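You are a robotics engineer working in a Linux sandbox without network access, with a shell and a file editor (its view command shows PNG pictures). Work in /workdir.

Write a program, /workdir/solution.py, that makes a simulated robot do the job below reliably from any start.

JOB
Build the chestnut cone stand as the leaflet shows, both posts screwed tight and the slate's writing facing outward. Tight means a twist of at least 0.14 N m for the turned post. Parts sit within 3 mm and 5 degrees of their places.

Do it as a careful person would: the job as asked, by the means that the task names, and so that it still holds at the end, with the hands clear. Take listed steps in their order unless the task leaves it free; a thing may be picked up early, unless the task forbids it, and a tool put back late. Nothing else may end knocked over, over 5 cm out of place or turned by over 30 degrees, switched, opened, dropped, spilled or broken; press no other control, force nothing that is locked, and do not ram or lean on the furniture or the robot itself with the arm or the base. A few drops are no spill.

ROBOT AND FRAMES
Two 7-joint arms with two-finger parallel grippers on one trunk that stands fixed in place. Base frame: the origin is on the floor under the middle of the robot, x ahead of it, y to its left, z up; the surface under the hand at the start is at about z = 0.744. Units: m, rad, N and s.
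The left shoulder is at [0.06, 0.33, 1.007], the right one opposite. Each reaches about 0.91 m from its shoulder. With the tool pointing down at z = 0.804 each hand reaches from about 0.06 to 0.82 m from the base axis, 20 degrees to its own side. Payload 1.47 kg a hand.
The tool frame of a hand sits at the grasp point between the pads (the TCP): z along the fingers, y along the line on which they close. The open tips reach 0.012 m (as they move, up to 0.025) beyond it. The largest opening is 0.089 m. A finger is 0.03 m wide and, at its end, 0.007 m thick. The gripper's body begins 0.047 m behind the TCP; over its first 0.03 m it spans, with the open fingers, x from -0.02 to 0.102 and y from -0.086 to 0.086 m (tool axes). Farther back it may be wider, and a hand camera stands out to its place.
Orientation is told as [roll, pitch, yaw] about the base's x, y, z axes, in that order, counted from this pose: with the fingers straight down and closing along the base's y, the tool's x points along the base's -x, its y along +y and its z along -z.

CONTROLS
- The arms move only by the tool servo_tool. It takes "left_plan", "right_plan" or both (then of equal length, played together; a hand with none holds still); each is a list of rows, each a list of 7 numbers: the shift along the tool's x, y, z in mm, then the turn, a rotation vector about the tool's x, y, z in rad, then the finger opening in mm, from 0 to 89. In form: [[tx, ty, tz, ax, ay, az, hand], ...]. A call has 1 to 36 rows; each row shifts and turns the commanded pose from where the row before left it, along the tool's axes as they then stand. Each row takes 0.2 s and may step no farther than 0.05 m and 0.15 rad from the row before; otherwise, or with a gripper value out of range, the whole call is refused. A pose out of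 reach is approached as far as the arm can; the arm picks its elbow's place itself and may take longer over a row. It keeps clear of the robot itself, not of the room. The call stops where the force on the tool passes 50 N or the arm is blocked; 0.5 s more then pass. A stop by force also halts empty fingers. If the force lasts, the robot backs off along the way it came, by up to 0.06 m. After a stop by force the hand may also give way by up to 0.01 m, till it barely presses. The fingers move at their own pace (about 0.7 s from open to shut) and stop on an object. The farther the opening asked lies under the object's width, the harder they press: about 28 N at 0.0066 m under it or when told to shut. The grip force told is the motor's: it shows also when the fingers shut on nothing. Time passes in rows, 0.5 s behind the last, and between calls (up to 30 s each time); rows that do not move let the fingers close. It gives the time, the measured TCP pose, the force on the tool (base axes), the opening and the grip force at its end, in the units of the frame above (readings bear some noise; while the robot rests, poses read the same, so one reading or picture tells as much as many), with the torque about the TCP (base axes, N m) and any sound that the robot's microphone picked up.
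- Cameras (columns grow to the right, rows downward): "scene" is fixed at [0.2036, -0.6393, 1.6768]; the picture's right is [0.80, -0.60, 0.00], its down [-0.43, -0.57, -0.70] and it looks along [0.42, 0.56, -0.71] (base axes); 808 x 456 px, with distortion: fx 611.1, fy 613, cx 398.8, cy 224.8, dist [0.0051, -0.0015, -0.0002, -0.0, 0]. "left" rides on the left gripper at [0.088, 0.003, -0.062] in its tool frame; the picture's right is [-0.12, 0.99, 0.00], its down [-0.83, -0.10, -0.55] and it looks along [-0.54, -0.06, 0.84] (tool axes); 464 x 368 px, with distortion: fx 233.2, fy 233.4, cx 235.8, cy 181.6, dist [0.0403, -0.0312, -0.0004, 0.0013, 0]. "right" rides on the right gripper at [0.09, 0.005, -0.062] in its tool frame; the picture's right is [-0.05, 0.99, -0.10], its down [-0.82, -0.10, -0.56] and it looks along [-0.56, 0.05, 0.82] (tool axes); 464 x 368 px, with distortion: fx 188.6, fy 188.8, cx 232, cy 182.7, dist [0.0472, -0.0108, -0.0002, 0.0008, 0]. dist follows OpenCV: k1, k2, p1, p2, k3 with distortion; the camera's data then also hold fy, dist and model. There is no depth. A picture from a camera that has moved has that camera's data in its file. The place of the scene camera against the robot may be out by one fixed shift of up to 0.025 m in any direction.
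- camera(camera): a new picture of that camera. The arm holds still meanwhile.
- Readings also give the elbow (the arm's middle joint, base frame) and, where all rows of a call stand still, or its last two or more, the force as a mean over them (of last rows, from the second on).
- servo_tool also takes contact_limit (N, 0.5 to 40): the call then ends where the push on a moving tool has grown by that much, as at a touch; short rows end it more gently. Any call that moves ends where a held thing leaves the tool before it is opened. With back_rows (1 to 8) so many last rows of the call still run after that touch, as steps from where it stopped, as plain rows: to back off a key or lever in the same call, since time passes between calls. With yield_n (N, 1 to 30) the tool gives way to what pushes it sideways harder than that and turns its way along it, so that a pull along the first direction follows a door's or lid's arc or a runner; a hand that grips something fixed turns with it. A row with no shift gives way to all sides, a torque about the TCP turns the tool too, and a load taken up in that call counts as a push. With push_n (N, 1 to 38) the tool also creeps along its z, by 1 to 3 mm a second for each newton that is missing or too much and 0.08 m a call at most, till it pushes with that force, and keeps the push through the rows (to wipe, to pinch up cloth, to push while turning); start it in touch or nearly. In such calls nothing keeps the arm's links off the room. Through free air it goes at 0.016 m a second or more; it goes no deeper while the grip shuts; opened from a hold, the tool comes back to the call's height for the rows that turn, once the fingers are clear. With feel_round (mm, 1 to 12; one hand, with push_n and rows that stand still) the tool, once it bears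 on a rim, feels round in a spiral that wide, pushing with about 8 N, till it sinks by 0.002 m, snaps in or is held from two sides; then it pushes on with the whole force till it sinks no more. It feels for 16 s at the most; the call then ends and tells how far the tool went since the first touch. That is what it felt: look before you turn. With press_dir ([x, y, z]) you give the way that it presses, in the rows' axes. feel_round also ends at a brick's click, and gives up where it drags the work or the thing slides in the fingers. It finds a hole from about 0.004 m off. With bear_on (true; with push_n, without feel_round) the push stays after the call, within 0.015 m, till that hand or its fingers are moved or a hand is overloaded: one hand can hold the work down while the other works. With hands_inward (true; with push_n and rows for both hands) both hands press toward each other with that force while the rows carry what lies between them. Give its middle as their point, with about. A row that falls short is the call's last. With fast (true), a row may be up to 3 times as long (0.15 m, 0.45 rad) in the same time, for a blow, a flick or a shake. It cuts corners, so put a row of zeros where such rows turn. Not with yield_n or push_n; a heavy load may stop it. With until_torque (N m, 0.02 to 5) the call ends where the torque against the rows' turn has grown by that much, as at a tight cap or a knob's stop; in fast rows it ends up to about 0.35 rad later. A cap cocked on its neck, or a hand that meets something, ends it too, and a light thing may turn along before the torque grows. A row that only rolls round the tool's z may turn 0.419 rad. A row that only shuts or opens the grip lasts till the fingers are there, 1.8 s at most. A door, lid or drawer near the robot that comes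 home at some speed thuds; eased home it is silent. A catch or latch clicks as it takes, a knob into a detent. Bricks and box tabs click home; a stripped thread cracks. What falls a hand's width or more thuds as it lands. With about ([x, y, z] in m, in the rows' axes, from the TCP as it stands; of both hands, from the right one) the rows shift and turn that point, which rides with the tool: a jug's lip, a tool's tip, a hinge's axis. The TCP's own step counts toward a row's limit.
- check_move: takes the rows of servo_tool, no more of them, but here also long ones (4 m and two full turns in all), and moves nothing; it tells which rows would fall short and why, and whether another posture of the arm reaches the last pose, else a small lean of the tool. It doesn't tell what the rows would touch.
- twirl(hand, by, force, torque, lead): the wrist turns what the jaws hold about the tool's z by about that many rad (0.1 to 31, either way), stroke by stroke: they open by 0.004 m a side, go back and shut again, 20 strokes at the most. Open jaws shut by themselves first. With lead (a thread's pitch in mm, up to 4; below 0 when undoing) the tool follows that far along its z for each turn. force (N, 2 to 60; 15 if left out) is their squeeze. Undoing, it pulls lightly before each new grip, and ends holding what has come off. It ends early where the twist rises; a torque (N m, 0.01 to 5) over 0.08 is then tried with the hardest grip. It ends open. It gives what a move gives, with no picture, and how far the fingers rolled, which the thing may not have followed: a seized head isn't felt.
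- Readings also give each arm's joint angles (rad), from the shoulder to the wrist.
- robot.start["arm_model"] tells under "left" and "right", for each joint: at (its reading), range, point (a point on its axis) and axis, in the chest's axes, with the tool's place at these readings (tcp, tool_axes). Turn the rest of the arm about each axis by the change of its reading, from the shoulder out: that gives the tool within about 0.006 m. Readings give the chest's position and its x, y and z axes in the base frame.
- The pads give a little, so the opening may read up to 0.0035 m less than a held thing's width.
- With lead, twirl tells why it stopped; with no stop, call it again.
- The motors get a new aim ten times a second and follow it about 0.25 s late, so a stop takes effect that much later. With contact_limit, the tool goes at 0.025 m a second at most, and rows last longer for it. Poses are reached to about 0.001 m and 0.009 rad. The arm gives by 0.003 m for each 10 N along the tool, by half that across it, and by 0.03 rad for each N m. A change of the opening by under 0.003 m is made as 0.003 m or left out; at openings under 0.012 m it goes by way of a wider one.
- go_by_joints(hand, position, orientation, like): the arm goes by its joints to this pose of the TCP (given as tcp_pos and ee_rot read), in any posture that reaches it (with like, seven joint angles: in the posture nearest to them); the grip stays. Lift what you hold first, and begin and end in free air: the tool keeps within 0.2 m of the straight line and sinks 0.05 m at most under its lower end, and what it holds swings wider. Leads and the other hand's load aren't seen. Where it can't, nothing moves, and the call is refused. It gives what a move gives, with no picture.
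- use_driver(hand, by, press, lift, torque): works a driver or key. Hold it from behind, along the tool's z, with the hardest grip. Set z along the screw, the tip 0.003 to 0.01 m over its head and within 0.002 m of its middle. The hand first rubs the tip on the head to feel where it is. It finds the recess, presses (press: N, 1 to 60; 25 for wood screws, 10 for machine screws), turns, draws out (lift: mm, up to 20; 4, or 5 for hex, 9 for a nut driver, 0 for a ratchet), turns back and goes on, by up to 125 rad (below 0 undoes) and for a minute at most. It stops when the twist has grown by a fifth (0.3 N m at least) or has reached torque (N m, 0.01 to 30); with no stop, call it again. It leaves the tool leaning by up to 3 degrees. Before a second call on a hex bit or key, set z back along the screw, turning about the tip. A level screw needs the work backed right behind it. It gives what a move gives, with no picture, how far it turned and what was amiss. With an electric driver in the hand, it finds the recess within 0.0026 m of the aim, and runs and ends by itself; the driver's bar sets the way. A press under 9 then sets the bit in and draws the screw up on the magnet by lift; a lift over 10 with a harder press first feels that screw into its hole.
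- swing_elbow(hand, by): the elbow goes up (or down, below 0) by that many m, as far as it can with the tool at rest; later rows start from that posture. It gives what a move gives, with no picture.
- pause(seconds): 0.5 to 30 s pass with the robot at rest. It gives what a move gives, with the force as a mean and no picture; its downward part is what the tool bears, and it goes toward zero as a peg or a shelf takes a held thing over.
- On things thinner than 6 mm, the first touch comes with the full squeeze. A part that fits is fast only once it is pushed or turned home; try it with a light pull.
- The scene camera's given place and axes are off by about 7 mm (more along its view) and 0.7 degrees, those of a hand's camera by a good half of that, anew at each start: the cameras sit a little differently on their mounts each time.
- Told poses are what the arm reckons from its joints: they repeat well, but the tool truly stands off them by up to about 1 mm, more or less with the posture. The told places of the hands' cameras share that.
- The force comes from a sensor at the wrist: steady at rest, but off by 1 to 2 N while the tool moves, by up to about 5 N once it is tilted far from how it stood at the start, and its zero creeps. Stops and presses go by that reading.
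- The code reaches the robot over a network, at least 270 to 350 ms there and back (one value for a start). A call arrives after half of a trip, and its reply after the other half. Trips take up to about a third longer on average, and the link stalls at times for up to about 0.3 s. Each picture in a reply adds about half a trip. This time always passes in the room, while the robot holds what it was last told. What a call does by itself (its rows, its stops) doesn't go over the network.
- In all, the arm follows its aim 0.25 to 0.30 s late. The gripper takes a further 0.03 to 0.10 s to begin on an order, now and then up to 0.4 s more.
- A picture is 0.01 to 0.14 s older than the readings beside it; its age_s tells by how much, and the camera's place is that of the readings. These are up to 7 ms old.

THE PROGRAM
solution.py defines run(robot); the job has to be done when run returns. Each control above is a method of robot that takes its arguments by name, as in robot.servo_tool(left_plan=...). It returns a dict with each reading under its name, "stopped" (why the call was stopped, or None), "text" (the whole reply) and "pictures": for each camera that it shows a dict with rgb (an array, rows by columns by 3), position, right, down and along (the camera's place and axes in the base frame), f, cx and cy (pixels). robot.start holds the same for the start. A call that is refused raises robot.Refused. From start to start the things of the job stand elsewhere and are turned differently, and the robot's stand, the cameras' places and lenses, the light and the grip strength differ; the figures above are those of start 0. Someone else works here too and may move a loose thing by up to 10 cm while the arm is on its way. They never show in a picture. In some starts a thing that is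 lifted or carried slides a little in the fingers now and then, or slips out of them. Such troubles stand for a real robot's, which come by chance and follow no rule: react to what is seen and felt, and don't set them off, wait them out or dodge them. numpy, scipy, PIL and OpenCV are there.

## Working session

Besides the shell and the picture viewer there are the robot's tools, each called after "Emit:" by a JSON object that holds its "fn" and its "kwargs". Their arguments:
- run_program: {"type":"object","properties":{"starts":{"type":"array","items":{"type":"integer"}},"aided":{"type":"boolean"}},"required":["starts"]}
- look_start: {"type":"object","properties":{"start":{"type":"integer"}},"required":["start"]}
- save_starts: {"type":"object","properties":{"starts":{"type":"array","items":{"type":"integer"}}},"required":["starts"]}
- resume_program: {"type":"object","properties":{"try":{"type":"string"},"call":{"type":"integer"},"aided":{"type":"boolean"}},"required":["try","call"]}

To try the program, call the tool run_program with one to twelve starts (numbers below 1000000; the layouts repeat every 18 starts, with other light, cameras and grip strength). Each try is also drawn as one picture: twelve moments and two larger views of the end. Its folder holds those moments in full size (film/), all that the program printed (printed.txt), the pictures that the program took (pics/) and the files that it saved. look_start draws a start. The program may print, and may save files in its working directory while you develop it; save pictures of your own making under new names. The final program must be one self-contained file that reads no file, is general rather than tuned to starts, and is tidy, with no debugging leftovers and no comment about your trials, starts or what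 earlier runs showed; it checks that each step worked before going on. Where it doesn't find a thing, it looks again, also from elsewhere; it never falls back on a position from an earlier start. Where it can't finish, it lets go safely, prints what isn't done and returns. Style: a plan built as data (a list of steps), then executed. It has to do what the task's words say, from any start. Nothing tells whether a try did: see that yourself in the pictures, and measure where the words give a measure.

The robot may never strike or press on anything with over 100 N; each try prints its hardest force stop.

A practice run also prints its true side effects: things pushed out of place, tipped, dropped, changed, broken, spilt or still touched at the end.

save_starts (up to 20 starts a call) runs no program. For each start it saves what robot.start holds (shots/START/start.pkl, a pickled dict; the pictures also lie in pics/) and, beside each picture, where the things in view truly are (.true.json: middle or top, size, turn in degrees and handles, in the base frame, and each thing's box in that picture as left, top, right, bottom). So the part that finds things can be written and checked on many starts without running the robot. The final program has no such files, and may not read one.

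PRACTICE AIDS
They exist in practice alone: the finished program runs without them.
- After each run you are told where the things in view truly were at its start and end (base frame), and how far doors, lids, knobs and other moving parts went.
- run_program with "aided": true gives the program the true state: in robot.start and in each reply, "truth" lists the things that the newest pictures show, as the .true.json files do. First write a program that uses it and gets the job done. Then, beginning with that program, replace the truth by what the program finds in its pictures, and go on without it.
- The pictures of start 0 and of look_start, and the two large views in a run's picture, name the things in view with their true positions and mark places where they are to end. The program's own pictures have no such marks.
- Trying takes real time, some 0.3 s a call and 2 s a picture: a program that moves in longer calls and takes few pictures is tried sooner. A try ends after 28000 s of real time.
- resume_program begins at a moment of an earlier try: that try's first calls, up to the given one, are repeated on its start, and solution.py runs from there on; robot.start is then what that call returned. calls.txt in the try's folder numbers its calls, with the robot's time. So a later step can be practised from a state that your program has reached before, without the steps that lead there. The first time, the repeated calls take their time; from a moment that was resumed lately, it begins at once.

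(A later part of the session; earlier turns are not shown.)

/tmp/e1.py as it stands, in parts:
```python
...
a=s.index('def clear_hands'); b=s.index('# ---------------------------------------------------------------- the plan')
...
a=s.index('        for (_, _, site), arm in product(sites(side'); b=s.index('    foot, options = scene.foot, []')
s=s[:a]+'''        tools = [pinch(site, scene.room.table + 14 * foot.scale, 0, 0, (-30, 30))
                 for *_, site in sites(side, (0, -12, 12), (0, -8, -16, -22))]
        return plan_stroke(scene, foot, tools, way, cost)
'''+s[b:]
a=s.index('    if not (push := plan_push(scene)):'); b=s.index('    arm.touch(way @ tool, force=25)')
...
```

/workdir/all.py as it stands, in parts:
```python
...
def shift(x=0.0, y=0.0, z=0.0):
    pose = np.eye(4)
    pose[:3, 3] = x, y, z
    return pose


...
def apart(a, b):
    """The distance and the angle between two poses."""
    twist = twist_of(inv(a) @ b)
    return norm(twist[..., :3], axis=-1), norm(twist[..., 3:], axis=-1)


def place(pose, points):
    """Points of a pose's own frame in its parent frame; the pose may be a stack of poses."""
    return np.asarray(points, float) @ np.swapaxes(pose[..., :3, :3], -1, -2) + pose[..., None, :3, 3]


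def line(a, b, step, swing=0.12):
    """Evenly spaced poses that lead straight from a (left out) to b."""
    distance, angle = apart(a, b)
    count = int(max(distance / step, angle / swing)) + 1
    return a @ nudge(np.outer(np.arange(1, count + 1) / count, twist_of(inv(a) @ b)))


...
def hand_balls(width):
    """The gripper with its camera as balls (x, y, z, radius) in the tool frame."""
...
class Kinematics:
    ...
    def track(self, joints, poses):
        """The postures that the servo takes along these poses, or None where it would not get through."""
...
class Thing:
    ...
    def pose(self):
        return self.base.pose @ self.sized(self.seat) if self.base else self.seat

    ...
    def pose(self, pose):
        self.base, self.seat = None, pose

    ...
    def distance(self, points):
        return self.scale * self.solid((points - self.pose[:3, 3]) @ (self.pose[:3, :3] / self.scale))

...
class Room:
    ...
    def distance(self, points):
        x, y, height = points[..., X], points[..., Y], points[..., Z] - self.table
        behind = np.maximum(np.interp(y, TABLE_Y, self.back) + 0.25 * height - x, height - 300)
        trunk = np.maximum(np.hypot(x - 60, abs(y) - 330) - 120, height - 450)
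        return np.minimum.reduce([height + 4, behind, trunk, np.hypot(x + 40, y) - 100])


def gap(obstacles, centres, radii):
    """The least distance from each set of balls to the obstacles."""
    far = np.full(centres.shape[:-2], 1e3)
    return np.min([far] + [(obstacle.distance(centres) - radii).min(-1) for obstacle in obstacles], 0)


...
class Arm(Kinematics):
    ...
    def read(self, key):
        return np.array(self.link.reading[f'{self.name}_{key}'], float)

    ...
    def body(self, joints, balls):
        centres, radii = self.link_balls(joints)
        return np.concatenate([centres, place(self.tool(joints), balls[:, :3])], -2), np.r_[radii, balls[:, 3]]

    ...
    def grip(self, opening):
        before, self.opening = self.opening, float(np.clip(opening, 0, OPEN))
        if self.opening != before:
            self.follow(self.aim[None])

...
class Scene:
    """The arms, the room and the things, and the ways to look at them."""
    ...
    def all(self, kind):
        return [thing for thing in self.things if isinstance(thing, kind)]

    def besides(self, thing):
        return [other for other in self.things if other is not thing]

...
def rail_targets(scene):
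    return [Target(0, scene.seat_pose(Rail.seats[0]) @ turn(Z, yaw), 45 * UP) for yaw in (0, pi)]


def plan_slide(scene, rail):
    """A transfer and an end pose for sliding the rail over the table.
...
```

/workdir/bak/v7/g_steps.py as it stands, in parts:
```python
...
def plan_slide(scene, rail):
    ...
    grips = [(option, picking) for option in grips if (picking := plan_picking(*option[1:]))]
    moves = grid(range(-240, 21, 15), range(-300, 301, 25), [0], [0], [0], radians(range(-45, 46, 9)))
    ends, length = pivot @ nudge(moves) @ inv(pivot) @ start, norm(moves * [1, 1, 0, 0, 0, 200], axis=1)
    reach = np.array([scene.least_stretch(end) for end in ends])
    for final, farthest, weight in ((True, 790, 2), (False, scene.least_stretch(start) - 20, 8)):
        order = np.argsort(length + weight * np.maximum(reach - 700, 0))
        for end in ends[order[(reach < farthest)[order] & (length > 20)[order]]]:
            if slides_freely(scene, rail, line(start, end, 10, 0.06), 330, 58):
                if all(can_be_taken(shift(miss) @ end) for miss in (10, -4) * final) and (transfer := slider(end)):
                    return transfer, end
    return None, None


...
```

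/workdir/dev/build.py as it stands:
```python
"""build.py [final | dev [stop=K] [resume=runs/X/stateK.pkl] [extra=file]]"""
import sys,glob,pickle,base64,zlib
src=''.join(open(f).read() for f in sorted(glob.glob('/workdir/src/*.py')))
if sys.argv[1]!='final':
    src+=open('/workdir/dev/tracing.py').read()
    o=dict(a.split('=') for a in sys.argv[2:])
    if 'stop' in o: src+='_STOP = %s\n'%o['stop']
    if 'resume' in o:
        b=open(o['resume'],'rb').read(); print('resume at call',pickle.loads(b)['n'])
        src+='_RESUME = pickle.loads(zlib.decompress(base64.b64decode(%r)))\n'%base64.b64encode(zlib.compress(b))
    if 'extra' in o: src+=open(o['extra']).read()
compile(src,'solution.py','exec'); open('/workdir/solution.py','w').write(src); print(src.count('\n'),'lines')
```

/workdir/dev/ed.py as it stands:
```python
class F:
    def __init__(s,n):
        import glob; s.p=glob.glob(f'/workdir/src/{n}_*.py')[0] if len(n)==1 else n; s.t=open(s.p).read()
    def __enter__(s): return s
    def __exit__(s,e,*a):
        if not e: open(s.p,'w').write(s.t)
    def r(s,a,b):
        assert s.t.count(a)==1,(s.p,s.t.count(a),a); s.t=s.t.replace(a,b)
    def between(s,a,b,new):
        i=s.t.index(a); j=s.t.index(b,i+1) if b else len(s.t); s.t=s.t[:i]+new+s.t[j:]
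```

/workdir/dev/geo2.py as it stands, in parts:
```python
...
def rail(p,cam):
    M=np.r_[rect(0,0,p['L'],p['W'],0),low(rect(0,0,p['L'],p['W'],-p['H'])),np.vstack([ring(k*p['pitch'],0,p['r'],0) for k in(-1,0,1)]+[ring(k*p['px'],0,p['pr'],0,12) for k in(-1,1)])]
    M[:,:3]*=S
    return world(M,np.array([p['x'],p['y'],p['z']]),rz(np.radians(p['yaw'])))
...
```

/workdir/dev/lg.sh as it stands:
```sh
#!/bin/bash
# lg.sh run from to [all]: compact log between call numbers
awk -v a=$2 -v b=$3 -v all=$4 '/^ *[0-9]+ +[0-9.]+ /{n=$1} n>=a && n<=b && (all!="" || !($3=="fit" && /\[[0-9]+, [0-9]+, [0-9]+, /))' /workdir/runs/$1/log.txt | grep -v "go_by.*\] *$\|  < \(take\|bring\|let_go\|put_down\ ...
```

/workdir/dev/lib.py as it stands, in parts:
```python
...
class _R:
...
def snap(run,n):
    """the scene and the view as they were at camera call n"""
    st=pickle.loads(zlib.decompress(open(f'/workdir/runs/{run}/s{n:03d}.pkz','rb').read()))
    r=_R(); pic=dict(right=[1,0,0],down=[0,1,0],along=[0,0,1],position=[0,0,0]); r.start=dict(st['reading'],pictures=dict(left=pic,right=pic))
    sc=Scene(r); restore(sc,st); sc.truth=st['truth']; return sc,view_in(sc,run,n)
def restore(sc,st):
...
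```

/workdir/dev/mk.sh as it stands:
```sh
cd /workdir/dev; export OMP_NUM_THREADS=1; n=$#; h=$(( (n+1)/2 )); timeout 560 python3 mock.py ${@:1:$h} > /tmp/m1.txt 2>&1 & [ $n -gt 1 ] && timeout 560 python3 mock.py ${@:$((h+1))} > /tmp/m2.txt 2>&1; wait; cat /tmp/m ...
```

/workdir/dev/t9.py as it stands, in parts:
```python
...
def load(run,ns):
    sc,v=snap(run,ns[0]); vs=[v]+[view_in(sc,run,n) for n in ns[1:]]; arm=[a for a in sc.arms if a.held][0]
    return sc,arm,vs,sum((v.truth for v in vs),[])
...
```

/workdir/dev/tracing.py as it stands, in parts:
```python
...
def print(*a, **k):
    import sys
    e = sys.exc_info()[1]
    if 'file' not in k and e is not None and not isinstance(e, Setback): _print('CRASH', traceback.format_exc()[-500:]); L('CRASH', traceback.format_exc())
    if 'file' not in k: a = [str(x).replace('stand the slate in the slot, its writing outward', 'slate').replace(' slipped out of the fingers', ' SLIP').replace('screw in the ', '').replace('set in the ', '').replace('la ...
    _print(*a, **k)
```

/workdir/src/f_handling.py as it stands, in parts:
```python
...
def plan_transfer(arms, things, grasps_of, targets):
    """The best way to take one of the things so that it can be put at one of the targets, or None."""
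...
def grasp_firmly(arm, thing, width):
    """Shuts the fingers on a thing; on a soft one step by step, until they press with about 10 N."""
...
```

```bash
cd /workdir && for d in runs/034_* runs/036_*; do grep -B1 "contact_limit': 15" $d/log.txt | sed -e 's/ \+/ /g' -e "s/{'contact_limit': 15.0}/c15/" | awk -v d=${d#runs/} '{print d, $0}' | cut -c1-175 | grep -v " --$"; grep -B1 "< slide_rail" $d/log.txt | grep fit | sed -e 's/ \+/ /g' | cut -c1-150; done; bash dev/lg.sh 036_start68 155 260 | grep -n "SETBACK" 
```

```text
034_start50  160 566.9 servo r 1 -> [857.4 -91.4 773.8] w41.3 g21.1 F[-0.2 0.3 -0.2] T[-0.04 -0.01 -0.04] 
034_start50  161 572.0 servo r 27c15 -> [817.5 -35.5 782.9] w25.6 g0.5 F[ 0.3 -0.2 1.6] T[-0.04 -0.06 -0.03] stopped in row 20 (right hand): the held thing left the tool; the 
 169 584.5 fit rail@[807.7 1.1 748.9] rpy[ 0. 0. 112.6] [164, 169] share 0.98/195 moved [ 6.5 -1.5 0. ] 6.6° 
034_start51  153 520.0 servo l 1 -> [820.8 -14.9 771.5] w37.5 g27.8 F[-0.4 0.6 0.1] T[-0.07 -0.09 -0.07] 
034_start51  154 528.0 servo l 34c15 -> [666.4 72. 774.7] w35.6 g27.6 F[ 1.7 -1. 6.2] T[-0.01 0.06 -0.06] 
 160 536.2 fit rail@[695.5 48.9 746.5] rpy[ 0. 0. -46.8] [157, 160] share 0.97/211 moved [-2.8 0.2 0. ] 0.6° 
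034_start52  152 593.5 servo r 1 -> [ 851.8 -114.6 780.2] w40.0 g22.4 F[ 0.2 -1. 0.4] T[ 0.12 -0.06 0.03] 
034_start52  153 601.4 servo r 35c15 -> [ 755.8 -261.2 783.6] w37.5 g21.8 F[0.2 1.6 5.3] T[ 0.09 -0.07 0.01] 
 159 610.2 fit rail@[ 772.8 -224.5 754.8] rpy[ 0. 0. -112.3] [156, 159] share 0.92/180 moved [-3.6 1.1 0. ] 0.1° 
034_start53  202 572.8 servo r 1 -> [ 828.2 -182.3 777.8] w38.1 g25.0 F[0.7 0.3 3.9] T[-0.24 0.22 -0.11] 
034_start53  203 578.6 servo r 22c15 -> [ 722.4 -208.8 779.2] w36.3 g26.9 F[1.2 1.7 6.1] T[ 0.04 -0.06 0.05] 
 209 587.7 fit rail@[ 732.4 -171.4 751.9] rpy[ 0. 0. -110.6] [206, 209] share 0.92/212 moved [-9.1 2.1 0. ] 0.2° 
034_start54  170 573.7 servo r 1 -> [830.3 -57.6 777.3] w40.9 g23.1 F[1.8 1.5 1.6] T[-0.1 0.08 -0.11] 
034_start54  171 580.5 servo r 27c15 -> [ 691.5 -103.3 777.3] w40.9 g22.7 F[ 0.5 1.1 -1.2] T[-0.21 0.06 -0.08] 
 177 587.9 fit rail@[709.3 -64. 751.8] rpy[ 0. 0. 67.6] [174, 177] share 0.83/197 moved [-2.5 1.4 0. ] 0.0° 
034_start56  164 587.7 servo r 1 -> [ 866.6 -145.2 764.1] w40.5 g27.9 F[-0.1 0.1 0.4] T[-0.02 -0.01 -0.02] 
034_start56  165 595.2 servo r 31c15 -> [ 705. -113.2 764.8] w40.5 g28.3 F[-0.1 0. -0.1] T[-0.08 -0.01 0. ] 
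 171 602.3 fit rail@[730.7 -78.6 739.6] rpy[ 0. 0. -120.] [168, 171] share 0.94/210 moved [1. 1.1 0. ] 0.0° 
034_start57  151 569.8 servo r 1 -> [ 792.9 -157.2 769.4] w36.4 g16.7 F[-1.4 -2.2 5.5] T[ 0.17 -0.03 0.06] 
034_start57  152 573.8 servo r 15c15 -> [ 725.1 -157. 769.5] w36.4 g16.6 F[-1.4 -0.7 2.7] T[ 0. -0.02 -0.02] stopped in row 15 (right hand): the force on the tool changed by a
 158 582.1 fit rail@[ 725. -120.2 741.3] rpy[ 0. 0. 86.6] [155, 158] share 0.94/204 moved [-7.2 -0.3 0. ] 0.3° 
034_start58  186 574.1 servo r 1 -> [ 808.4 -189.4 765.3] w36.9 g27.9 F[ 1.1 -0.9 5.5] T[ 0.01 -0.12 0.01] 
034_start58  187 575.8 servo r 16c15 -> [ 797.1 -193.9 769.9] w29.6 g0.4 F[ 0.2 -0.5 1.3] T[0.12 0.03 0.03] stopped in row 3 (right hand): the held thing left the tool; the co
 193 584.2 fit rail@[ 810.8 -153.6 737.6] rpy[ 0. 0. -112.7] [190, 193] share 0.98/216 moved [-3.2 4.1 0. ] 3.1° 
034_start61  156 536.9 servo l 1 -> [850.6 46.4 777.2] w38.3 g27.3 F[-1.7 0.5 0.7] T[-0.06 -0.18 -0.05] 
034_start61  157 541.1 servo l 16c15 -> [780.8 46.8 778.5] w37.6 g28.0 F[-1.7 0.3 0.1] T[-0.02 -0.13 -0.05] 
 163 549.1 fit rail@[779.2 85.9 751.2] rpy[ 0. 0. -81.9] [160, 163] share 0.96/215 moved [-1.5 -1. 0. ] 0.0° 
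036_start63  178 565.6 servo r 1 -> [841.3 -99.5 779.6] w39.6 g27.8 F[0. 0.4 1.3] T[-0.29 -0.1 -0.01] 
036_start63  179 571.8 servo r 24c15 -> [ 717.3 -149.6 778.8] w39.6 g28.1 F[-0.7 0.8 -0.1] T[-0.2 -0.07 0.02] 
 187 583.2 fit rail@[ 726.2 -109.6 753.3] rpy[ 0. 0. -99.8] [182, 187] share 0.97/186 moved [-2.7 -0. 0. ] 0.2° 
036_start64  166 593.4 servo r 1 -> [ 856.9 -118.8 767.9] w41.2 g28.1 F[-0.5 -0.2 -0.5] T[-0.06 -0.1 -0.05] 
036_start64  167 599.6 servo r 29c15 -> [ 738.3 -158.4 777.1] w26.0 g0.4 F[-0.5 -0.1 2.2] T[ 0.01 -0.15 -0.02] stopped in row 26 (right hand): the force on the tool passed its
 175 609.2 fit rail@[754.1 -97.3 743.5] rpy[ 0. 0. -99.3] [170, 175] share 0.92/203 moved [ 1. 18.4 0. ] 0.0° 
036_start65  164 569.5 servo r 1 -> [816.2 -39.4 766.4] w40.7 g26.8 F[-0.1 -1.1 1.6] T[ 0.17 -0.16 0.11] 
036_start65  165 573.7 servo r 16c15 -> [ 785.6 -113.6 766.8] w40.0 g27.0 F[-0.7 -0.9 -1.5] T[ 0.16 -0.15 0.06] 
 173 587.1 fit rail@[ 784. -155.6 740.6] rpy[ 0. 0. -94.8] [168, 173] share 0.91/181 moved [-3.6 -0.8 0. ] 0.0° 
036_start66  150 522.9 servo r 1 -> [ 817.6 -105.3 774.4] w40.7 g22.7 F[ 0.5 -0.2 3.1] T[ 0.08 -0.07 0.03] 
036_start66  151 526.5 servo r 14c15 -> [ 782.1 -156.6 775.8] w39.1 g25.0 F[8.2 1.5 2.6] T[ 0.09 -0.3 -0.06] 
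 159 540.3 fit rail@[ 768.8 -196.9 748.6] rpy[ 0. 0. 75.8] [154, 159] share 0.94/191 moved [-4.9 0.1 0. ] 0.7° 
036_start67  158 587.7 servo l 1 -> [843.4 126.8 776.3] w36.4 g28.0 F[1.3 0.1 2.5] T[-0.03 0.13 0. ] 
036_start67  159 593.0 servo l 22c15 -> [781.4 33.2 777.2] w36.0 g27.6 F[ 0.4 0.6 -0.3] T[-0.06 0.12 -0.05] 
 167 603.5 fit rail@[798.2 65.5 750. ] rpy[ 0. 0. -115.5] [162, 167] share 0.95/193 moved [-3.1 1. 0. ] 0.4° 
036_start68  156 557.6 servo r 1 -> [857.9 -92. 772.8] w41.1 g27.7 F[-0.3 -0.9 0.2] T[ 0.09 -0.01 0.01] 
036_start68  157 561.7 servo r 16c15 -> [796. -91.5 775.6] w40.0 g27.5 F[-0.6 -1.3 3.8] T[-0.04 -0.03 -0.15] 
036_start68  196 628.8 servo r 1 -> [794.9 -92.6 775. ] w41.6 g27.5 F[ 0.4 -0.6 3.8] T[ 0.22 -0.11 -0.12] 
036_start68  197 630.8 servo r 5c15 -> [ 794.1 -110.4 775.7] w40.8 g25.9 F[-0.2 -2.1 4. ] T[0.21 0.05 0.06] stopped in row 5 (right hand): the force on the tool changed by as 
036_start68  236 704.2 servo r 1 -> [ 787.2 -112.3 770.4] w49.7 g27.8 F[-0.3 -0.4 0.4] T[0.04 0.03 0.02] 
036_start68  237 706.6 servo r 6c15 -> [766.7 -87.9 777.2] w40.8 g22.8 F[ 2.1 -1.8 6.1] T[ 0.01 -0.04 0.01] 
 165 572.9 fit rail@[789.2 -49.4 748. ] rpy[ 0. 0. -74.8] [160, 165] share 0.97/187 moved [-0.7 -0.2 0. ] 0.2° 
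 205 641.9 fit rail@[782.9 -69.5 748. ] rpy[ 0. 0. -74.4] [200, 205] share 0.95/193 moved [-5.3 -0.3 0. ] 0.3° 
 245 718.5 fit rail@[759.6 -47.1 748. ] rpy[ 0. 0. -85.] [240, 245] share 0.95/193 moved [-4.8 -2. 0. ] 0.0° 
036_start69  159 559.9 servo l 1 -> [821. -13. 771.] w36.9 g27.8 F[0.5 0.4 0.3] T[-0.06 0.03 -0.06] 
036_start69  160 567.8 servo l 34c15 -> [666.4 72.1 773.6] w35.6 g27.4 F[ 3.1 -0.7 5.2] T[-0.06 -0.01 0. ] 
 166 575.2 fit rail@[696.4 47.6 745.5] rpy[ 0. 0. 133.5] [163, 166] share 0.86/205 moved [-1.4 -1.5 0. ] 0.3° 
036_start70  152 607.9 servo r 1 -> [ 852.1 -114.9 780.7] w39.6 g28.3 F[ 0. -0.1 -0.7] T[ 0.01 -0.05 0.06] 
036_start70  153 614.9 servo r 30c15 -> [ 775.7 -241.8 782. ] w39.6 g27.9 F[-0.2 -0.4 -1.9] T[-0.04 -0.05 0.02] 
 159 622.8 fit rail@[ 790.2 -201.3 755.5] rpy[ 0. 0. -103.6] [156, 159] share 0.80/203 moved [-0.7 0.3 0. ] 0.1° 
036_start71  156 498.8 servo r 1 -> [ 828.7 -183.2 778.4] w38.1 g24.9 F[ 0.1 -1.3 3.1] T[ 0.06 0.08 -0.03] 
036_start71  157 502.7 servo r 22c15 -> [ 762.3 -199.5 779.5] w36.9 g22.9 F[-0.9 -0.7 4.7] T[-0.03 0.08 -0.01] stopped in row 16 (right hand): the force on the tool changed by
 163 511.3 fit rail@[ 773. -162.4 751.5] rpy[ 0. 0. -110.2] [160, 163] share 0.95/219 moved [-6.5 1.8 0. ] 0.1° 
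036_start72  171 616.6 servo l 1 -> [823.7 26.5 776.3] w40.7 g27.7 F[1.5 0.2 1.8] T[-0.01 0.25 0.04] 
036_start72  172 622.8 servo l 26c15 -> [722.1 -24. 778.5] w39.1 g27.5 F[2. 0. 3.8] T[0.16 0.15 0.03] 
 178 630.6 fit rail@[708.6 -64.4 751.2] rpy[ 0. 0. 67.8] [175, 178] share 0.95/201 moved [-3.5 -0.1 0. ] 0.1° 
14: 173 ! SETBACK in take the fingers met something on their way to the rail
52: 215 ! SETBACK in take the rail slipped out of the fingers
```

```bash
cd /workdir && for d in runs/034_* runs/036_*; do grep -B2 "contact_limit': 15" $d/log.txt | grep -o " w[0-9.]* g[0-9.]*" | tr -d '\n'; echo " ${d#runs/}"; done | grep "^ w"; grep -n "def tip_length" -A8 src/*.py
```

```text
 w44.4 g0.1 w41.3 g21.1 w25.6 g0.5 034_start50
 w40.8 g0.1 w37.5 g27.8 w35.6 g27.6 034_start51
 w43.5 g0.0 w40.0 g22.4 w37.5 g21.8 034_start52
 w46.9 g0.1 w38.1 g25.0 w36.3 g26.9 034_start53
 w45.9 g0.0 w40.9 g23.1 w40.9 g22.7 034_start54
 w44.0 g0.0 w40.5 g27.9 w40.5 g28.3 034_start56
 w48.0 g0.0 w36.4 g16.7 w36.4 g16.6 034_start57
 w48.4 g0.0 w36.9 g27.9 w29.6 g0.4 034_start58
 w41.6 g0.0 w38.3 g27.3 w37.6 g28.0 034_start61
 w44.0 g0.0 w39.6 g27.8 w39.6 g28.1 036_start63
 w44.8 g0.0 w41.2 g28.1 w26.0 g0.4 036_start64
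 w45.5 g0.2 w40.7 g26.8 w40.0 g27.0 036_start65
 w50.8 g0.1 w40.7 g22.7 w39.1 g25.0 036_start66
 w40.8 g0.0 w36.4 g28.0 w36.0 g27.6 036_start67
 w45.2 g0.1 w41.1 g27.7 w40.0 g27.5 w52.0 g0.0 w41.6 g27.5 w40.8 g25.9 w50.7 g0.0 w49.7 g27.8 w40.8 g22.8 036_start68
 w40.8 g0.0 w36.9 g27.8 w35.6 g27.4 036_start69
 w43.7 g0.1 w39.6 g28.3 w39.6 g27.9 036_start70
 w46.8 g0.0 w38.1 g24.9 w36.9 g22.9 036_start71
 w44.1 g0.0 w40.7 g27.7 w39.1 g27.5 036_start72
src/a_geometry.py:111:def tip_length(width):
src/a_geometry.py-112-    """How far the fingertips reach beyond the grasp point at this opening."""
src/a_geometry.py-113-    return np.sqrt(55.0 ** 2 - (width / 2 - 9) ** 2) - 29.7
src/a_geometry.py-114-
src/a_geometry.py-115-
src/a_geometry.py-116-def hand_balls(width):
src/a_geometry.py-117-    """The gripper with its camera as balls (x, y, z, radius) in the tool frame."""
src/a_geometry.py-118-    y, z = width / 2, tip_length(width)
src/a_geometry.py-119-    knuckle = np.array([[y - 9, z + 29.7], [z + 29.7, 9 - y]]) / 55  # along and across the bent outer link
```

```bash
cd /workdir/dev && cat > /tmp/e.py <<'EOF'
from ed import F
with F('g') as f:
    f.r("""    grasp_firmly(arm, rail, grasp.width)
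""","""    arm.grip(max(grasp.width - 16, 35.5 * rail.scale))  # any narrower, and the fingertips could climb out of the holes
""")
EOF
PYTHONPATH=. python3 /tmp/e.py; cd ..; awk 'length>120' src/*.py | wc -l; python3 dev/build.py dev stop=4 resume=runs/036_start64/state157.pkl; bash dev/lg.sh 036_start68 157 262
```

```text
0
resume at call 157
2427 lines
 157 r 16c15.0 -> [796. -91.5 775.6] w40.0 g27.5 F[-0.6 -1.3 3.8] 
 158 r 1 -> [796.1 -91.4 773.4] w58.0 g0.1 F[0. -0.6 -0.1] 
 159 r 6 -> [764.5 -100.6 818.3] w58.0 g0.0 F[-0.1 -0.4 0.1] 
 164 r 1 -> [746.6 -110.4 882.7] w88.9 g0.0 F[0. -0.4 0. ] 
 165 fit rail@[789.2 -49.4 748. ] rpy[0. 0. -74.8] [160, 165] share 0.97/187 moved [-0.7 -0.2 0. ] 0.2° 
 165 < slide_rail 
 168 l 1 -> [365.1 612.3 1140.2] w78.0 g0.0 F[0.2 0.2 0.1] 
 171 fit rail@[788. -49.1 748. ] rpy[0. 0. -74.7] [171] share 0.96/90 moved [-1.2 0.3 0. ] 0.1° 
 172 l 1 -> [766.5 28.9 815. ] w78.0 g0.1 F[-0.3 -0.4 -0.6] 
 173 l 14c5 -> [774.4 3.6 775.7] w78.0 g0.0 F[0.6 -1.7 1.3] @14 TOUCH
 173 short of [-0.1 3. 7. ]
 173 ! SETBACK in take the fingers met something on their way to the rail
 173 STEP 4 lay the rail on the posts
 173 > free_hands
 174 l 1 -> [773.3 4.6 774.7] w86.1 g0.1 F[0.1 -0.4 -0.4] 
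 175 l 6 -> [765.9 32.5 822. ] w86.1 g0.1 F[0.1 -0.7 -0.4] 
 177 > Scene.relearn
 179 l 1 -> [427.9 277.3 1056.6] w88.9 g0.1 F[0. 0. -0.6] 
 189 < Scene.relearn scale 1.063 table 741.7
 foot@[533.3 2. 767.2] rpy[0. 0. -20.7] 
 rail@[788. -49.1 748. ] rpy[0. 0. -74.7] 
 slate holder@[772.9 -327.5 750.2] rpy[0. 0. -82.5] 
 slate@[772.9 -327.5 779.9] rpy[0. 0. -82.5]* 
 cone@[690.5 229.2 761.3] rpy[-0. 80.2 -0.8] 
 cone@[676.8 319. 761.3] rpy[0. 80.2 -5.7] 
 cone@[654.7 436.6 761.3] rpy[0. 80.2 19.7] 
 post@[394.7 71.3 820.3] rpy[0. 0. -20.7]* 
 post@[683.1 -37.5 820.3] rpy[0. 0. -20.7]* 
 189 > slide_rail
 190 r 1 -> [719.2 -279.2 1064. ] w64.7 g0.1 F[0. -0.3 0. ] 
 192 fit rail@[788.5 -49.5 748. ] rpy[0. 0. -74.8] [192] share 0.98/99 moved [0.5 -0.4 0. ] 0.0° 
 193 r 2 -> [775.7 -97.7 823.5] w64.7 g0.0 F[0.1 -0.2 0.2] 
 194 r 14c5 -> [794.1 -92.7 771.9] w64.7 g0.0 F[0. -0.4 0.2] 
 194 short of [0.2 -0.6 0.9]
 195 r 1 -> [793.9 -92.8 771.7] w52.0 g0.0 F[0. -0.4 0.1] 
 196 r 1 -> [794.9 -92.6 775. ] w41.6 g27.5 F[0.4 -0.6 3.8] 
 197 r 5c15.0 -> [794.1 -110.4 775.7] w40.8 g25.9 F[-0.2 -2.1 4. ] @5 TOUCH
 198 r 1 -> [793.8 -110.5 775.5] w65.3 g0.0 F[0.1 -0.3 -0.1] 
 199 r 6 -> [774.9 -113.7 824.3] w65.3 g0.1 F[0.1 -0.6 0. ] 
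 204 r 1 -> [745. -130.6 883.8] w88.9 g0.1 F[0.1 -0.5 0. ] 
 205 fit rail@[782.9 -69.5 748. ] rpy[0. 0. -74.4] [200, 205] share 0.95/193 moved [-5.3 -0.3 0. ] 0.3° 
 205 < slide_rail 
 208 l 1 -> [363.3 613.1 1139.7] w78.0 g0.0 F[-0.2 0.4 0. ] 
 211 fit rail@[781.7 -68.8 748. ] rpy[0. 0. -74.3] [211] share 0.97/89 moved [-1.2 0.7 0. ] 0.1° 
 212 l 1 -> [759.9 11.2 815.6] w78.0 g0.0 F[-0.6 -0.3 0.2] 
 213 l 14c5 -> [768.4 -17.1 771.6] w77.5 g0.0 F[2. -0.5 2.4] 
 213 short of [0.6 2.2 2.9]
 214 l 1 -> [768.2 -18.7 769.1] w61.6 g27.5 F[-0.2 -0.4 -0.1] 
 215 l 8 -> [768.6 -18.8 830.7] w45.5 g0.1 F[-0.3 -0.4 0.2] @8 the held thing left the tool
 215 ! SETBACK in take the rail slipped out of the fingers
 215 STEP 4 lay the rail on the posts
 215 > free_hands
 217 > Scene.relearn
 219 l 1 -> [427.4 276.6 1057.5] w88.9 g0.0 F[-0.5 0. -0.1] 
 229 < Scene.relearn scale 1.063 table 741.7
 foot@[533.2 1.9 767.2] rpy[0. 0. -20.7] 
 slate holder@[772.9 -327.5 750.2] rpy[0. 0. -82.5] 
 slate@[772.9 -327.5 779.9] rpy[0. 0. -82.5]* 
 cone@[690.5 229.2 761.3] rpy[-0. 80.2 -0.8] 
 cone@[676.8 319. 761.3] rpy[0. 80.2 -5.7] 
 cone@[654.7 436.6 761.3] rpy[0. 80.2 19.7] 
 post@[394.6 71.2 820.3] rpy[0. 0. -20.7]* 
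 post@[683. -37.6 820.3] rpy[0. 0. -20.7]* 
 rail@[779.4 -70.1 748. ] rpy[0. 0. -76.] 
 229 > slide_rail
 230 r 1 -> [718.6 -278.8 1064.3] w64.0 g0.1 F[0.1 -0.4 0. ] 
 232 fit rail@[780. -70.3 748. ] rpy[0. 0. -75.9] [232] share 0.95/104 moved [0.6 -0.1 0. ] 0.1° 
 233 r 2 -> [776.4 -114.6 823.9] w64.0 g0.0 F[0.3 -0.3 0.1] 
 234 r 14c5 -> [787. -112.3 769.9] w64.0 g0.0 F[0.4 -0.2 -0.1] 
 234 short of [-0.1 0. -0.1]
 235 r 1 -> [787.2 -112.2 770.2] w50.7 g0.0 F[0. -0.1 0.3] 
 236 r 1 -> [787.2 -112.3 770.4] w49.7 g27.8 F[-0.3 -0.4 0.4] 
 237 r 6c15.0 -> [766.7 -87.9 777.2] w40.8 g22.8 F[2.1 -1.8 6.1] 
 238 r 1 -> [766.8 -87.5 778.4] w64.0 g0.0 F[0.1 -0.5 0. ] 
 239 r 6 -> [753.3 -89.1 825.4] w64.0 g0.0 F[0.1 -0.3 0.1] 
 244 r 1 -> [720.9 -106. 883.2] w88.9 g0.0 F[0.2 -0.5 0. ] 
 245 fit rail@[759.6 -47.1 748. ] rpy[0. 0. -85.] [240, 245] share 0.95/193 moved [-4.8 -2. 0. ] 0.0° 
 245 < slide_rail 
 248 l 1 -> [363.5 613. 1139.7] w77.5 g0.0 F[0.2 0.2 -0.2] 
 251 fit rail@[758.9 -46.3 748. ] rpy[0. 0. -84.9] [251] share 0.98/80 moved [-0.7 0.8 0. ] 0.0° 
 252 l 1 -> [750.1 55.4 815.3] w77.5 g0.0 F[-0.7 0. -0.8] 
 253 l 14c5 -> [752.4 26. 768.9] w77.5 g0.1 F[-0.3 0.4 0. ] 
 253 short of [-0.1 -0.1 0.2]
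 254 l 1 -> [752.2 26. 768.7] w61.6 g27.3 F[-0.4 -0.2 0. ] 
 255 l 8 -> [752.4 26.3 829.4] w61.6 g28.5 F[0.1 -0.2 -1.7] 
 256 l 36 -> [672.2 31.4 939.4] w61.6 g27.9 F[-0.2 -0.3 -1.5] 
 257 l 36 -> [575.3 36.7 944.8] w61.6 g27.9 F[-0.4 0. -1.7] 
 258 l 36 -> [479.3 42.1 931.8] w61.6 g28.1 F[0.1 0.1 -1.5] 
 259 l 4 -> [470.8 43.1 931.7] w61.6 g28.2 F[0. 0.1 -1.5] 
```

Emit:
{"fn": "resume_program", "kwargs": {"try": "036_start64", "call": 157}}

```text
start 64: the program ran to its end; ended at 677 s after 49 calls; force stops 0; side effects: none; picture: runs/037_start64/film.png
truly, at the start (base frame, m): marble foot middle [0.573, -0.018, 0.754], turned -10.0 degrees; holed rail middle [0.865, -0.074, 0.743], turned -92.0 degrees; paper cone middle [0.725, 0.17, 0.753], turned 87.0 degrees; paper cone middle [0.715, 0.264, 0.753], turned 89.0 degrees; paper cone middle [0.717, 0.337, 0.753], turned 110.0 degrees; price slate middle [0.83, -0.44, 0.775], turned 101.0 degrees; turned post middle [0.555, -0.26, 0.75], turned -41.0 degrees; turned post middle [0.673, -0.251, 0.75], turned -179.0 degrees
truly, at the end (base frame, m): marble foot middle [0.522, -0.01, 0.754], turned -11.0 degrees; holed rail middle [0.525, 0.006, 0.862], turned -11.0 degrees; paper cone middle [0.725, 0.17, 0.753], turned 87.0 degrees; paper cone middle [0.715, 0.264, 0.753], turned 89.0 degrees; paper cone middle [0.717, 0.337, 0.753], turned 110.0 degrees; price slate middle [0.83, -0.44, 0.775], turned 101.0 degrees; turned post middle [0.371, 0.034, 0.819], turned 141.0 degrees; turned post middle [0.678, -0.023, 0.819], turned 106.0 degrees
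CRASH Traceback (most recent call last):
  File "solution.py", line 2415, in run
    try: _run(robot)
         ~~~~^^^^^^^
  File "solution.py", line 2291, in run
    went_well = carry_out(scene, open_steps[0], look_first=not went_well)
  File "solution.py", line 2407, in carry_out
    if _STOP < k < len(PLAN) - 1: raise RuntimeError('stop')
                                  ^^^^^^^^^^^^^^^^^^^^^^^^^^
RuntimeError: stop

Traceback (most recent call last):
  File "solution.py", line 2415, in run
    try: _run(robot)
         ~~~~^^^^^^^
  File "solution.py", line 2291, in run
    went_well = carry_out(scene, open_steps[0], look_first=not went_well)
  File "solution.py", line 2407, in carry_out
    if _STOP < k < len(PLAN) - 1: raise RuntimeError('stop')
                                  ^^^^^^^^^^^^^^^^^^^^^^^^^^
RuntimeError: stop
```

```bash
cd /workdir && bash dev/lg.sh 037_start64 157 176 | tail -12; sed -n 105,150p src/a_geometry.py; cat dev/lib.py | head -60
```

```text
 163 r 2 -> [819.3 -117.2 806.5] w57.5 g0.0 F[-0.4 0.3 -0.7] 
 164 r 14c5 -> [857. -118.2 768.2] w57.5 g0.1 F[-0.5 -0.4 -1.1] 
 164 short of [-0.5 0.5 1. ]
 165 r 1 -> [857.3 -119.1 767.9] w44.8 g0.1 F[-0.2 0.1 -0.6] 
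 166 r 1 -> [857.2 -119.2 767.9] w41.2 g17.7 F[-0.8 -0.1 -0.6] 
 167 r 29c15.0 -> [714.9 -165.5 768.6] w40.5 g16.7 F[0.1 0.3 0.5] 
 168 r 1 -> [714.8 -165.5 768.4] w57.5 g0.0 F[-0.3 0.2 -0.8] 
 169 r 6 -> [677.5 -157.7 808.6] w57.5 g0.1 F[-0.3 0.1 -0.5] 
 172 r 1 -> [626.3 -123.6 859.4] w88.8 g0.1 F[-0.2 0. -0.7] 
 173 fit rail@[728.1 -124. 743.5] rpy[0. 0. -100.9] [170, 173] share 0.85/207 moved [-1.7 0.2 0. ] 0.0° 
 173 < slide_rail 
 174 r 1 -> [626.4 -123.6 859.4] w78.8 g0.1 F[-0.2 0.1 -0.8] 
JOINT_LOW = np.array([-2.0, -1.6, -2.2, 0.5, -2.95, 0.12, -2.98])  # elbow up, wrist never flipped
JOINT_HIGH = np.array([2.0, 1.95, 2.2, 2.9, 2.95, 2.7, 2.98])
OPEN = 89.0
FINGER_HALF_WIDTH = 15.0


def tip_length(width):
    """How far the fingertips reach beyond the grasp point at this opening."""
    return np.sqrt(55.0 ** 2 - (width / 2 - 9) ** 2) - 29.7


def hand_balls(width):
    """The gripper with its camera as balls (x, y, z, radius) in the tool frame."""
    y, z = width / 2, tip_length(width)
    knuckle = np.array([[y - 9, z + 29.7], [z + 29.7, 9 - y]]) / 55  # along and across the bent outer link
    finger = np.vstack([
        grid([-11.5, -4, 4, 11.5], [y + 3.5], z - np.array([3.5, 11, 19, 27, 35]), [3.5]),
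        grid([-4, 4], [y + 9], z - np.array([11, 19, 27, 35]), [4]),
        grid([-8, 8], [y + 9], [z - 45], [8]),
        grid([-7, 7], [y + 18], [z - 54], [8]),
        grid([-6, 6], [y + 26], [z - 62], [9]),
        grid([-7, 7], [y / 2 + 15], [z / 2 - 61], [10]),
        np.c_[[0, 0, 0], [[47, 16], [31, 9], [15, 4]] @ knuckle + [35, -92], [10, 11, 12]],
        [[2, 30, -66, 21], [2, 21, -90, 29], [0, 14, -115, 34]]])
    body = [[2, 0, -68, 22], [0, 0, -145, 41], [0, 0, -180, 45], [0, 0, -215, 45], [0, 0, -247, 50],
            [-38, 0, -98, 27], [-42, 0, -140, 27], [97, 0, -76, 27], [68, 0, -105, 14], [50, 0, -125, 14]]
    return np.vstack([finger, finger * [1, -1, 1, 1], body])


class Kinematics:
    """Forward and inverse kinematics of one seven-joint arm."""

    def __init__(self, side):
        self.shoulder = np.array([60.0, 330.0 * side, 1007.0])
        self.signs = np.array([-side, 1, -side, 1, -side, 1, -side], float)

    def stretch(self, pose):
        """How far a pose is from the shoulder, as seen from above."""
        return norm(pose[:2, 3] - self.shoulder[:2])

    def links(self, joints):
        """The frames of elbow, wrist and tool."""
        q = np.moveaxis(joints * self.signs, -1, 0)
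        upper = spin(Z, q[0]) @ spin(Y, q[1]) @ spin(Z, q[2])
        fore = upper @ spin(Y, q[3])
        hand = fore @ spin(Z, q[4]) @ spin(Y, q[5])
import glob,sys,pickle,time,re
sys.path.insert(0,'/workdir/dev')
exec(compile(''.join(open(f).read() for f in sorted(glob.glob('/workdir/src/*.py'))),'/workdir/all.py','exec'))
open('/workdir/all.py','w').write(''.join(open(f).read() for f in sorted(glob.glob('/workdir/src/*.py'))))
np.set_printoptions(precision=2,suppress=True,linewidth=200)
KIND={'marble foot':(Foot,16),'holed rail':(Rail,6),'paper cone':(Cone,80),'turned post':(Post,51.5),'price slate':(Slate,30),'slate holder':(Holder,8)}
def truth_err(thing,truth):
    c=[(t,KIND[t['name']][1]) for t in truth if t['name'] in KIND and KIND[t['name']][0] is type(thing)]
    if not c: return None
    t,h=min(c,key=lambda c:norm(thing.point(0,0,c[1])-1000*np.array(c[0]['centre'])))
    e=thing.point(0,0,h)-1000*np.array(t['centre'])
    ax=thing.pose[:3,2] if type(thing) in (Cone,Post) else thing.pose[:3,0]
    a=np.degrees(np.arctan2(ax[1],ax[0]))-t['yaw']+(90 if type(thing) is Cone else 0)
    per=180 if type(thing) in (Rail,Holder,Slate) else 360
    return np.r_[e,(a+per/2)%per-per/2]
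def draw(view,things,k=3):
    im=cv2.resize(view.rgb[...,::-1].clip(0,255).astype(np.uint8),None,fx=k,fy=k,interpolation=cv2.INTER_CUBIC)
    m=cv2.resize((view.screen<5e3).astype(np.uint8),None,fx=k,fy=k,interpolation=cv2.INTER_NEAREST)
    cv2.drawContours(im,cv2.findContours(m,cv2.RETR_LIST,cv2.CHAIN_APPROX_NONE)[0],-1,(255,0,255),1)
    for t in things:
        m=view.match(t,things,3)
        if not m: continue
        for p,f,o in zip(view.pixels(t,m.points),m.found,m.offset):
            cv2.circle(im,np.round((p+.5)*k-.5).astype(int).tolist(),1+(k>2),(0,255,0) if f and abs(o)<1.6 else (0,0,255),-1)
    return im
def load_views(s):
    log=pickle.load(open(f'/workdir/runs/013_start{s}/log.pkl','rb')); cams={}; out=[]; truth={}
    for e in log:
        h=e['hand']; r=e['reading']
        for t in r['truth']: truth[(t['name'],tuple(t['centre']))]=t
        T=frame(Rotation.from_euler('xyz',r[h+'_ee_rot']).as_matrix(),1000*np.array(r[h+'_tcp_pos']))@DOWN
        if e['tag']=='start': cams[h]=Camera(e['pic'],T); continue
        b=hand_balls(89); v=View(e['pic'],cams[h],place(T,b[:,:3]),b[:,3]); v.tag=e['tag']; v.hand=h; out.append(v)
    return out,list(truth.values()),cams
import zlib
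class _R:
    class Refused(Exception): pass
def snap(run,n):
    """the scene and the view as they were at camera call n"""
    st=pickle.loads(zlib.decompress(open(f'/workdir/runs/{run}/s{n:03d}.pkz','rb').read()))
    r=_R(); pic=dict(right=[1,0,0],down=[0,1,0],along=[0,0,1],position=[0,0,0]); r.start=dict(st['reading'],pictures=dict(left=pic,right=pic))
    sc=Scene(r); restore(sc,st); sc.truth=st['truth']; return sc,view_in(sc,run,n)
def restore(sc,st):
    sc.things=[globals()[k](1) for k,_ in st['things']]
    for t,(_,d) in zip(sc.things,st['things']):
        t.__dict__.update(d); t.base=None if d['base'] is None else sc.things[d['base']]
        if t.base: t.seat=next((s for s in t.seats if np.allclose(s,t.seat,atol=6)),t.seat)
    if sc.things: sc.foot=sc.things[0]
    sc.room.__dict__.update(st['room'])
    for a,d in zip(sc.arms,st['arms']):
        a.camera.__dict__.update(d['camera']); a.opening,a.aim,a.hold=d['opening'],d['aim'],d['hold']; a.held=None if d['held'] is None else sc.things[d['held']]
def view_in(sc,run,n):
    st=pickle.loads(zlib.decompress(open(f'/workdir/runs/{run}/s{n:03d}.pkz','rb').read()))
    link=sc.arms[0].link; keep=link.reading; link.reading=st['reading']; a=[a for a in sc.arms if a.name==st['hand']][0]
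    link.robot.camera=lambda camera:dict(pictures={camera:st['pic']}); v=a.look(); link.reading=keep; v.n=n; v.truth=st['truth']; v.arm=a; return v
def show(views,things,out='/tmp/m.jpg',cols=3,k=2,sc=0.62):
    ims=[cv2.resize(draw(v,t,k)[::-1,::-1],None,fx=sc,fy=sc,interpolation=cv2.INTER_AREA) for v,t in zip(views,things if isinstance(things[0],list) else [things]*len(views))]
    while len(ims)%cols: ims.append(0*ims[0])
    cv2.imwrite(out,np.vstack([np.hstack(ims[i:i+cols]) for i in range(0,len(ims),cols)]))
```

```bash
cd /workdir && cat > dev/t50.py <<'EOF'
exec(open('/workdir/dev/lib.py').read())
for n,stop,goal in ((171,[774.4,3.6,775.7],[774.5,0.6,768.7]),(211,[768.4,-17.1,771.6],[767.8,-19.3,768.7]),(251,[752.4,26,768.9],[752.4,26,768.7])):
    sc,v=snap('036_start68',n); a=v.arm
    for p in (stop,goal):
        T=a.pose.copy(); T[:3,3]=p
        q=a.track(a.joints,line(a.pose,T,10))[-1]
        b=hand_balls(78); c,r=a.body(q,b); nl=len(r)-len(b)
        print(n,'tool z',T[:3,2],'x',T[:3,0])
        for t in sc.things+[sc.room]:
            d=t.distance(c)-r
            if t is sc.room: d[:5]=99
            i=d.argmin()
            if d[i]<25: print('   ',getattr(t,'name','room'),round(d[i],1),'ball',b[i-nl] if i>=nl else ('link',i),c[i])
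EOF
OMP_NUM_THREADS=1 python3 dev/t50.py; grep -E "^ *(173|213|214|215) .*servo" runs/036_start68/log.txt | cut -c1-150
```

```text
171 tool z [ 0.14 -0.51 -0.85] x [ 0.23 -0.82  0.53]
    foot 1.3 ball [-4.  48.   5.4  4. ] [727.92  -8.55 769.25]
    rail 8.4 ball [-11.5 -42.5  12.9   3.5] [814.53  17.63 758.46]
    room 17.3 ball [-11.5 -42.5  12.9   3.5] [814.53  17.63 758.46]
171 tool z [ 0.14 -0.51 -0.85] x [ 0.23 -0.82  0.53]
    foot 0.1 ball [-4.  48.  -2.6  4. ] [726.94  -7.46 769.04]
    rail 7.1 ball [-11.5 -42.5  12.9   3.5] [814.63  14.63 751.46]
    post 23.6 ball [  6.   65.  -45.6   9. ] [706.99   1.85 810.91]
    room 10.3 ball [-11.5 -42.5  12.9   3.5] [814.63  14.63 751.46]
211 tool z [ 0.14 -0.51 -0.85] x [ 0.23 -0.82  0.53]
    foot 1.7 ball [-11.5  42.5  -2.6   3.5] [724.47 -17.89 767.71]
    rail 8.0 ball [-11.5  42.5  12.9   3.5] [726.7  -25.81 754.57]
    post 5.4 ball [  6.   65.  -45.6   9. ] [700.66 -16.32 813.44]
    room 13.4 ball [-11.5  42.5  12.9   3.5] [726.7  -25.81 754.57]
211 tool z [ 0.14 -0.51 -0.85] x [ 0.23 -0.82  0.53]
    foot 1.0 ball [-4.  48.  -2.6  4. ] [720.3  -27.7  768.78]
    rail 7.1 ball [-11.5 -42.5  12.9   3.5] [807.92  -4.99 751.67]
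    post 3.4 ball [  6.   65.  -45.6   9. ] [700.06 -18.52 810.54]
    room 10.5 ball [-11.5  42.5  12.9   3.5] [726.1  -28.01 751.67]
251 tool z [ 0.05 -0.53 -0.85] x [ 0.08 -0.84  0.53]
    foot 1.9 ball [11.5 42.5 12.9  3.5] [711.44   5.72 764.03]
    rail 7.3 ball [-11.5 -42.5  12.9   3.5] [794.36  32.72 751.83]
    room 10.7 ball [-11.5  42.5  12.9   3.5] [709.7   25.15 751.83]
251 tool z [ 0.05 -0.53 -0.85] x [ 0.08 -0.84  0.53]
    foot 1.9 ball [11.5 42.5 12.9  3.5] [711.44   5.72 763.83]
    rail 7.3 ball [-11.5 -42.5  12.9   3.5] [794.36  32.72 751.63]
    room 10.5 ball [-11.5  42.5  12.9   3.5] [709.7   25.15 751.63]
 173  589.3    servo l 14{'contact_limit': 5} -> [774.4   3.6 775.7] w78.0 g0.0 F[ 0.6 -1.7  1.3] T[-0.03  0.05  0.11] stopped in row 14 (left hand): 
 213  659.6    servo l 14{'contact_limit': 5} -> [768.4 -17.1 771.6] w77.5 g0.0 F[ 2.  -0.5  2.4] T[-0.03  0.13  0.06] 
 214  661.6    servo l 1 -> [768.2 -18.7 769.1] w61.6 g27.5 F[-0.2 -0.4 -0.1] T[0.12 0.01 0.04] 
 215  664.0    servo l 8 -> [768.6 -18.8 830.7] w45.5 g0.1 F[-0.3 -0.4  0.2] T[ 0.05 -0.02  0.04] stopped in row 8 (left hand): the held thing left th
```

```bash
cd /workdir && grep -c "for miss in (10, -4)" src/g_steps.py; cp /tmp/m1.txt /tmp/m1_old.txt; cp /tmp/m2.txt /tmp/m2_old.txt; sed -i 's/for miss in (10, -4) \* final/for miss in (8, -9) * final/' src/g_steps.py && grep -n "for miss in" src/g_steps.py && bash dev/mk.sh 0 1 2 3 4 5 6 7 8 9 10 11 12 13 14 15 16 17 | cut -c1-30 | tr '\n' ';'; grep -c FAIL /tmp/m[12].txt; sed -n 6p /tmp/m2.txt
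```

```text
1
182:                if all(can_be_taken(shift(miss) @ end) for miss in (8, -9) * final) and (transfer := slider(end)):
0 cpu 28 clock 741 pull 0 R:po;1 cpu 15 clock 700 pull 0 L:po;2 cpu 20 clock 716 pull 50 R:p;3 cpu 14 clock 700 pull 0 R:po;4 cpu 27 clock 775 pull 65 R:p;5 cpu 31 clock 796 pull 25 R:p;6 cpu 21 clock 696 pull 0 R:po;7 cpu 26 clock 717 pull 0 R:po;8 cpu 16 clock 671 pull 0 R:po;9 cpu 22 clock 748 pull 0 R:po;10 cpu 15 clock 739 pull 60 R:;11 cpu 22 clock 756 pull 10 R:;12 cpu 15 clock 716 pull 0 R:p;13 cpu 29 clock 759 pull 25 R:;14 cpu 18 clock 719 pull 65 R:;15 cpu 28 clock 699 pull 30 R:;16 cpu 33 clock 735 pull 0 R:p;17 cpu 30 clock 740 pull 15 R:;/tmp/m1.txt:0
/tmp/m2.txt:0
14 cpu 18 clock 719 pull 65 R:po(t40 g70) h115 >t50 c52 R:po(t0 g76) h147 R:po(t30 g65) h110 >t60 c44 R:po(t0 g76) h147 slider89,0° R:ra(t23 g48) h203 >t23 c51 [5s] L:co(t0 g149) h310 >t79 c16 L:co(t0 g149) h313 >t79 c9 L:co(t0 g149) h315 >t79 c10 R:sl(t0 g42) h129 {300/31/109} >lean21 c9 c6 c7 [4s]
```

```bash
cd /workdir && cat > dev/t51.py <<'EOF'
exec(open('/workdir/dev/lib.py').read())
def state(run,step):
    n=next(int(l.split()[0]) for l in open(f'{run}/log.txt') if f'STEP {step} ' in l)
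    st=pickle.load(open(f'{run}/state{n:03d}.pkl','rb'))
    r=_R(); pic=dict(right=[1,0,0],down=[0,1,0],along=[0,0,1],position=[0,0,0]); r.start=dict(st['reading'],pictures=dict(left=pic,right=pic))
    sc=Scene(r); restore(sc,st); return sc
runs=sorted(glob.glob('/workdir/runs/034_*')+glob.glob('/workdir/runs/036_*'))
for run in runs[int(sys.argv[1])::2]:
    if 'slide_rail' not in open(run+'/log.txt').read(): continue
    sc=state(run,4); rail=sc.all(Rail)[0]; t=time.process_time(); tr,end=plan_slide(sc,rail); t=time.process_time()-t
    d=apart(rail.pose,end); out=[]
    for miss in (8,0,-4,-9):
        rail.pose=shift(miss)@end; p=plan_transfer(sc.arms,[rail],rail_grasps,rail_targets(sc))
        if p:
            b=hand_balls(p.grasp.opening); out.append('%.0f'%gap(sc.besides(rail),place(rail.pose@p.grasp.pose,b[:,:3]),b[:,3]))
        else: out.append('NONE')
    print(run[-11:],'cpu %.0f'%t,'slide %.0f mm %.0f deg'%(d[0],np.degrees(d[1])),'room',out,flush=True)
EOF
export OMP_NUM_THREADS=1; (timeout 500 python3 dev/t51.py 0 > /tmp/a.txt 2>&1 &  timeout 500 python3 dev/t51.py 1 > /tmp/b.txt 2>&1; wait); sort /tmp/a.txt /tmp/b.txt | cut -c1-120
```

```text
034_start50 cpu 21 slide 117 mm 45 deg room ['7', '6', '14', '12']
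034_start51 cpu 3 slide 168 mm 36 deg room ['38', '33', '30', '27']
034_start52 cpu 27 slide 175 mm 9 deg room ['35', '42', '45', '48']
034_start53 cpu 0 slide 108 mm 0 deg room ['75', '70', '67', '64']
034_start54 cpu 0 slide 130 mm 27 deg room ['38', '33', '30', '26']
034_start56 cpu 0 slide 152 mm 18 deg room ['50', '51', '52', '52']
034_start57 cpu 0 slide 75 mm 0 deg room ['62', '55', '51', '47']
034_start58 cpu 0 slide 79 mm 0 deg room ['104', '100', '96', '92']
034_start61 cpu 1 slide 75 mm 9 deg room ['15', '7', '4', '2']
036_start63 cpu 0 slide 116 mm 27 deg room ['10', '10', '11', '12']
036_start64 cpu 1 slide 144 mm 9 deg room ['17', '16', '17', '18']
036_start65 cpu 1 slide 81 mm 0 deg room ['7', '7', '8', '6']
036_start66 cpu 1 slide 67 mm 9 deg room ['7', '11', '8', '4']
036_start67 cpu 4 slide 110 mm 27 deg room ['36', '31', '20', '17']
036_start68 cpu 11 slide 75 mm 18 deg room ['8', '2', '1', '5']
036_start69 cpu 1 slide 168 mm 36 deg room ['32', '27', '25', '21']
036_start70 cpu 33 slide 146 mm 0 deg room ['32', '42', '44', '47']
036_start71 cpu 0 slide 108 mm 0 deg room ['77', '72', '69', '66']
036_start72 cpu 0 slide 130 mm 27 deg room ['38', '33', '30', '26']
```

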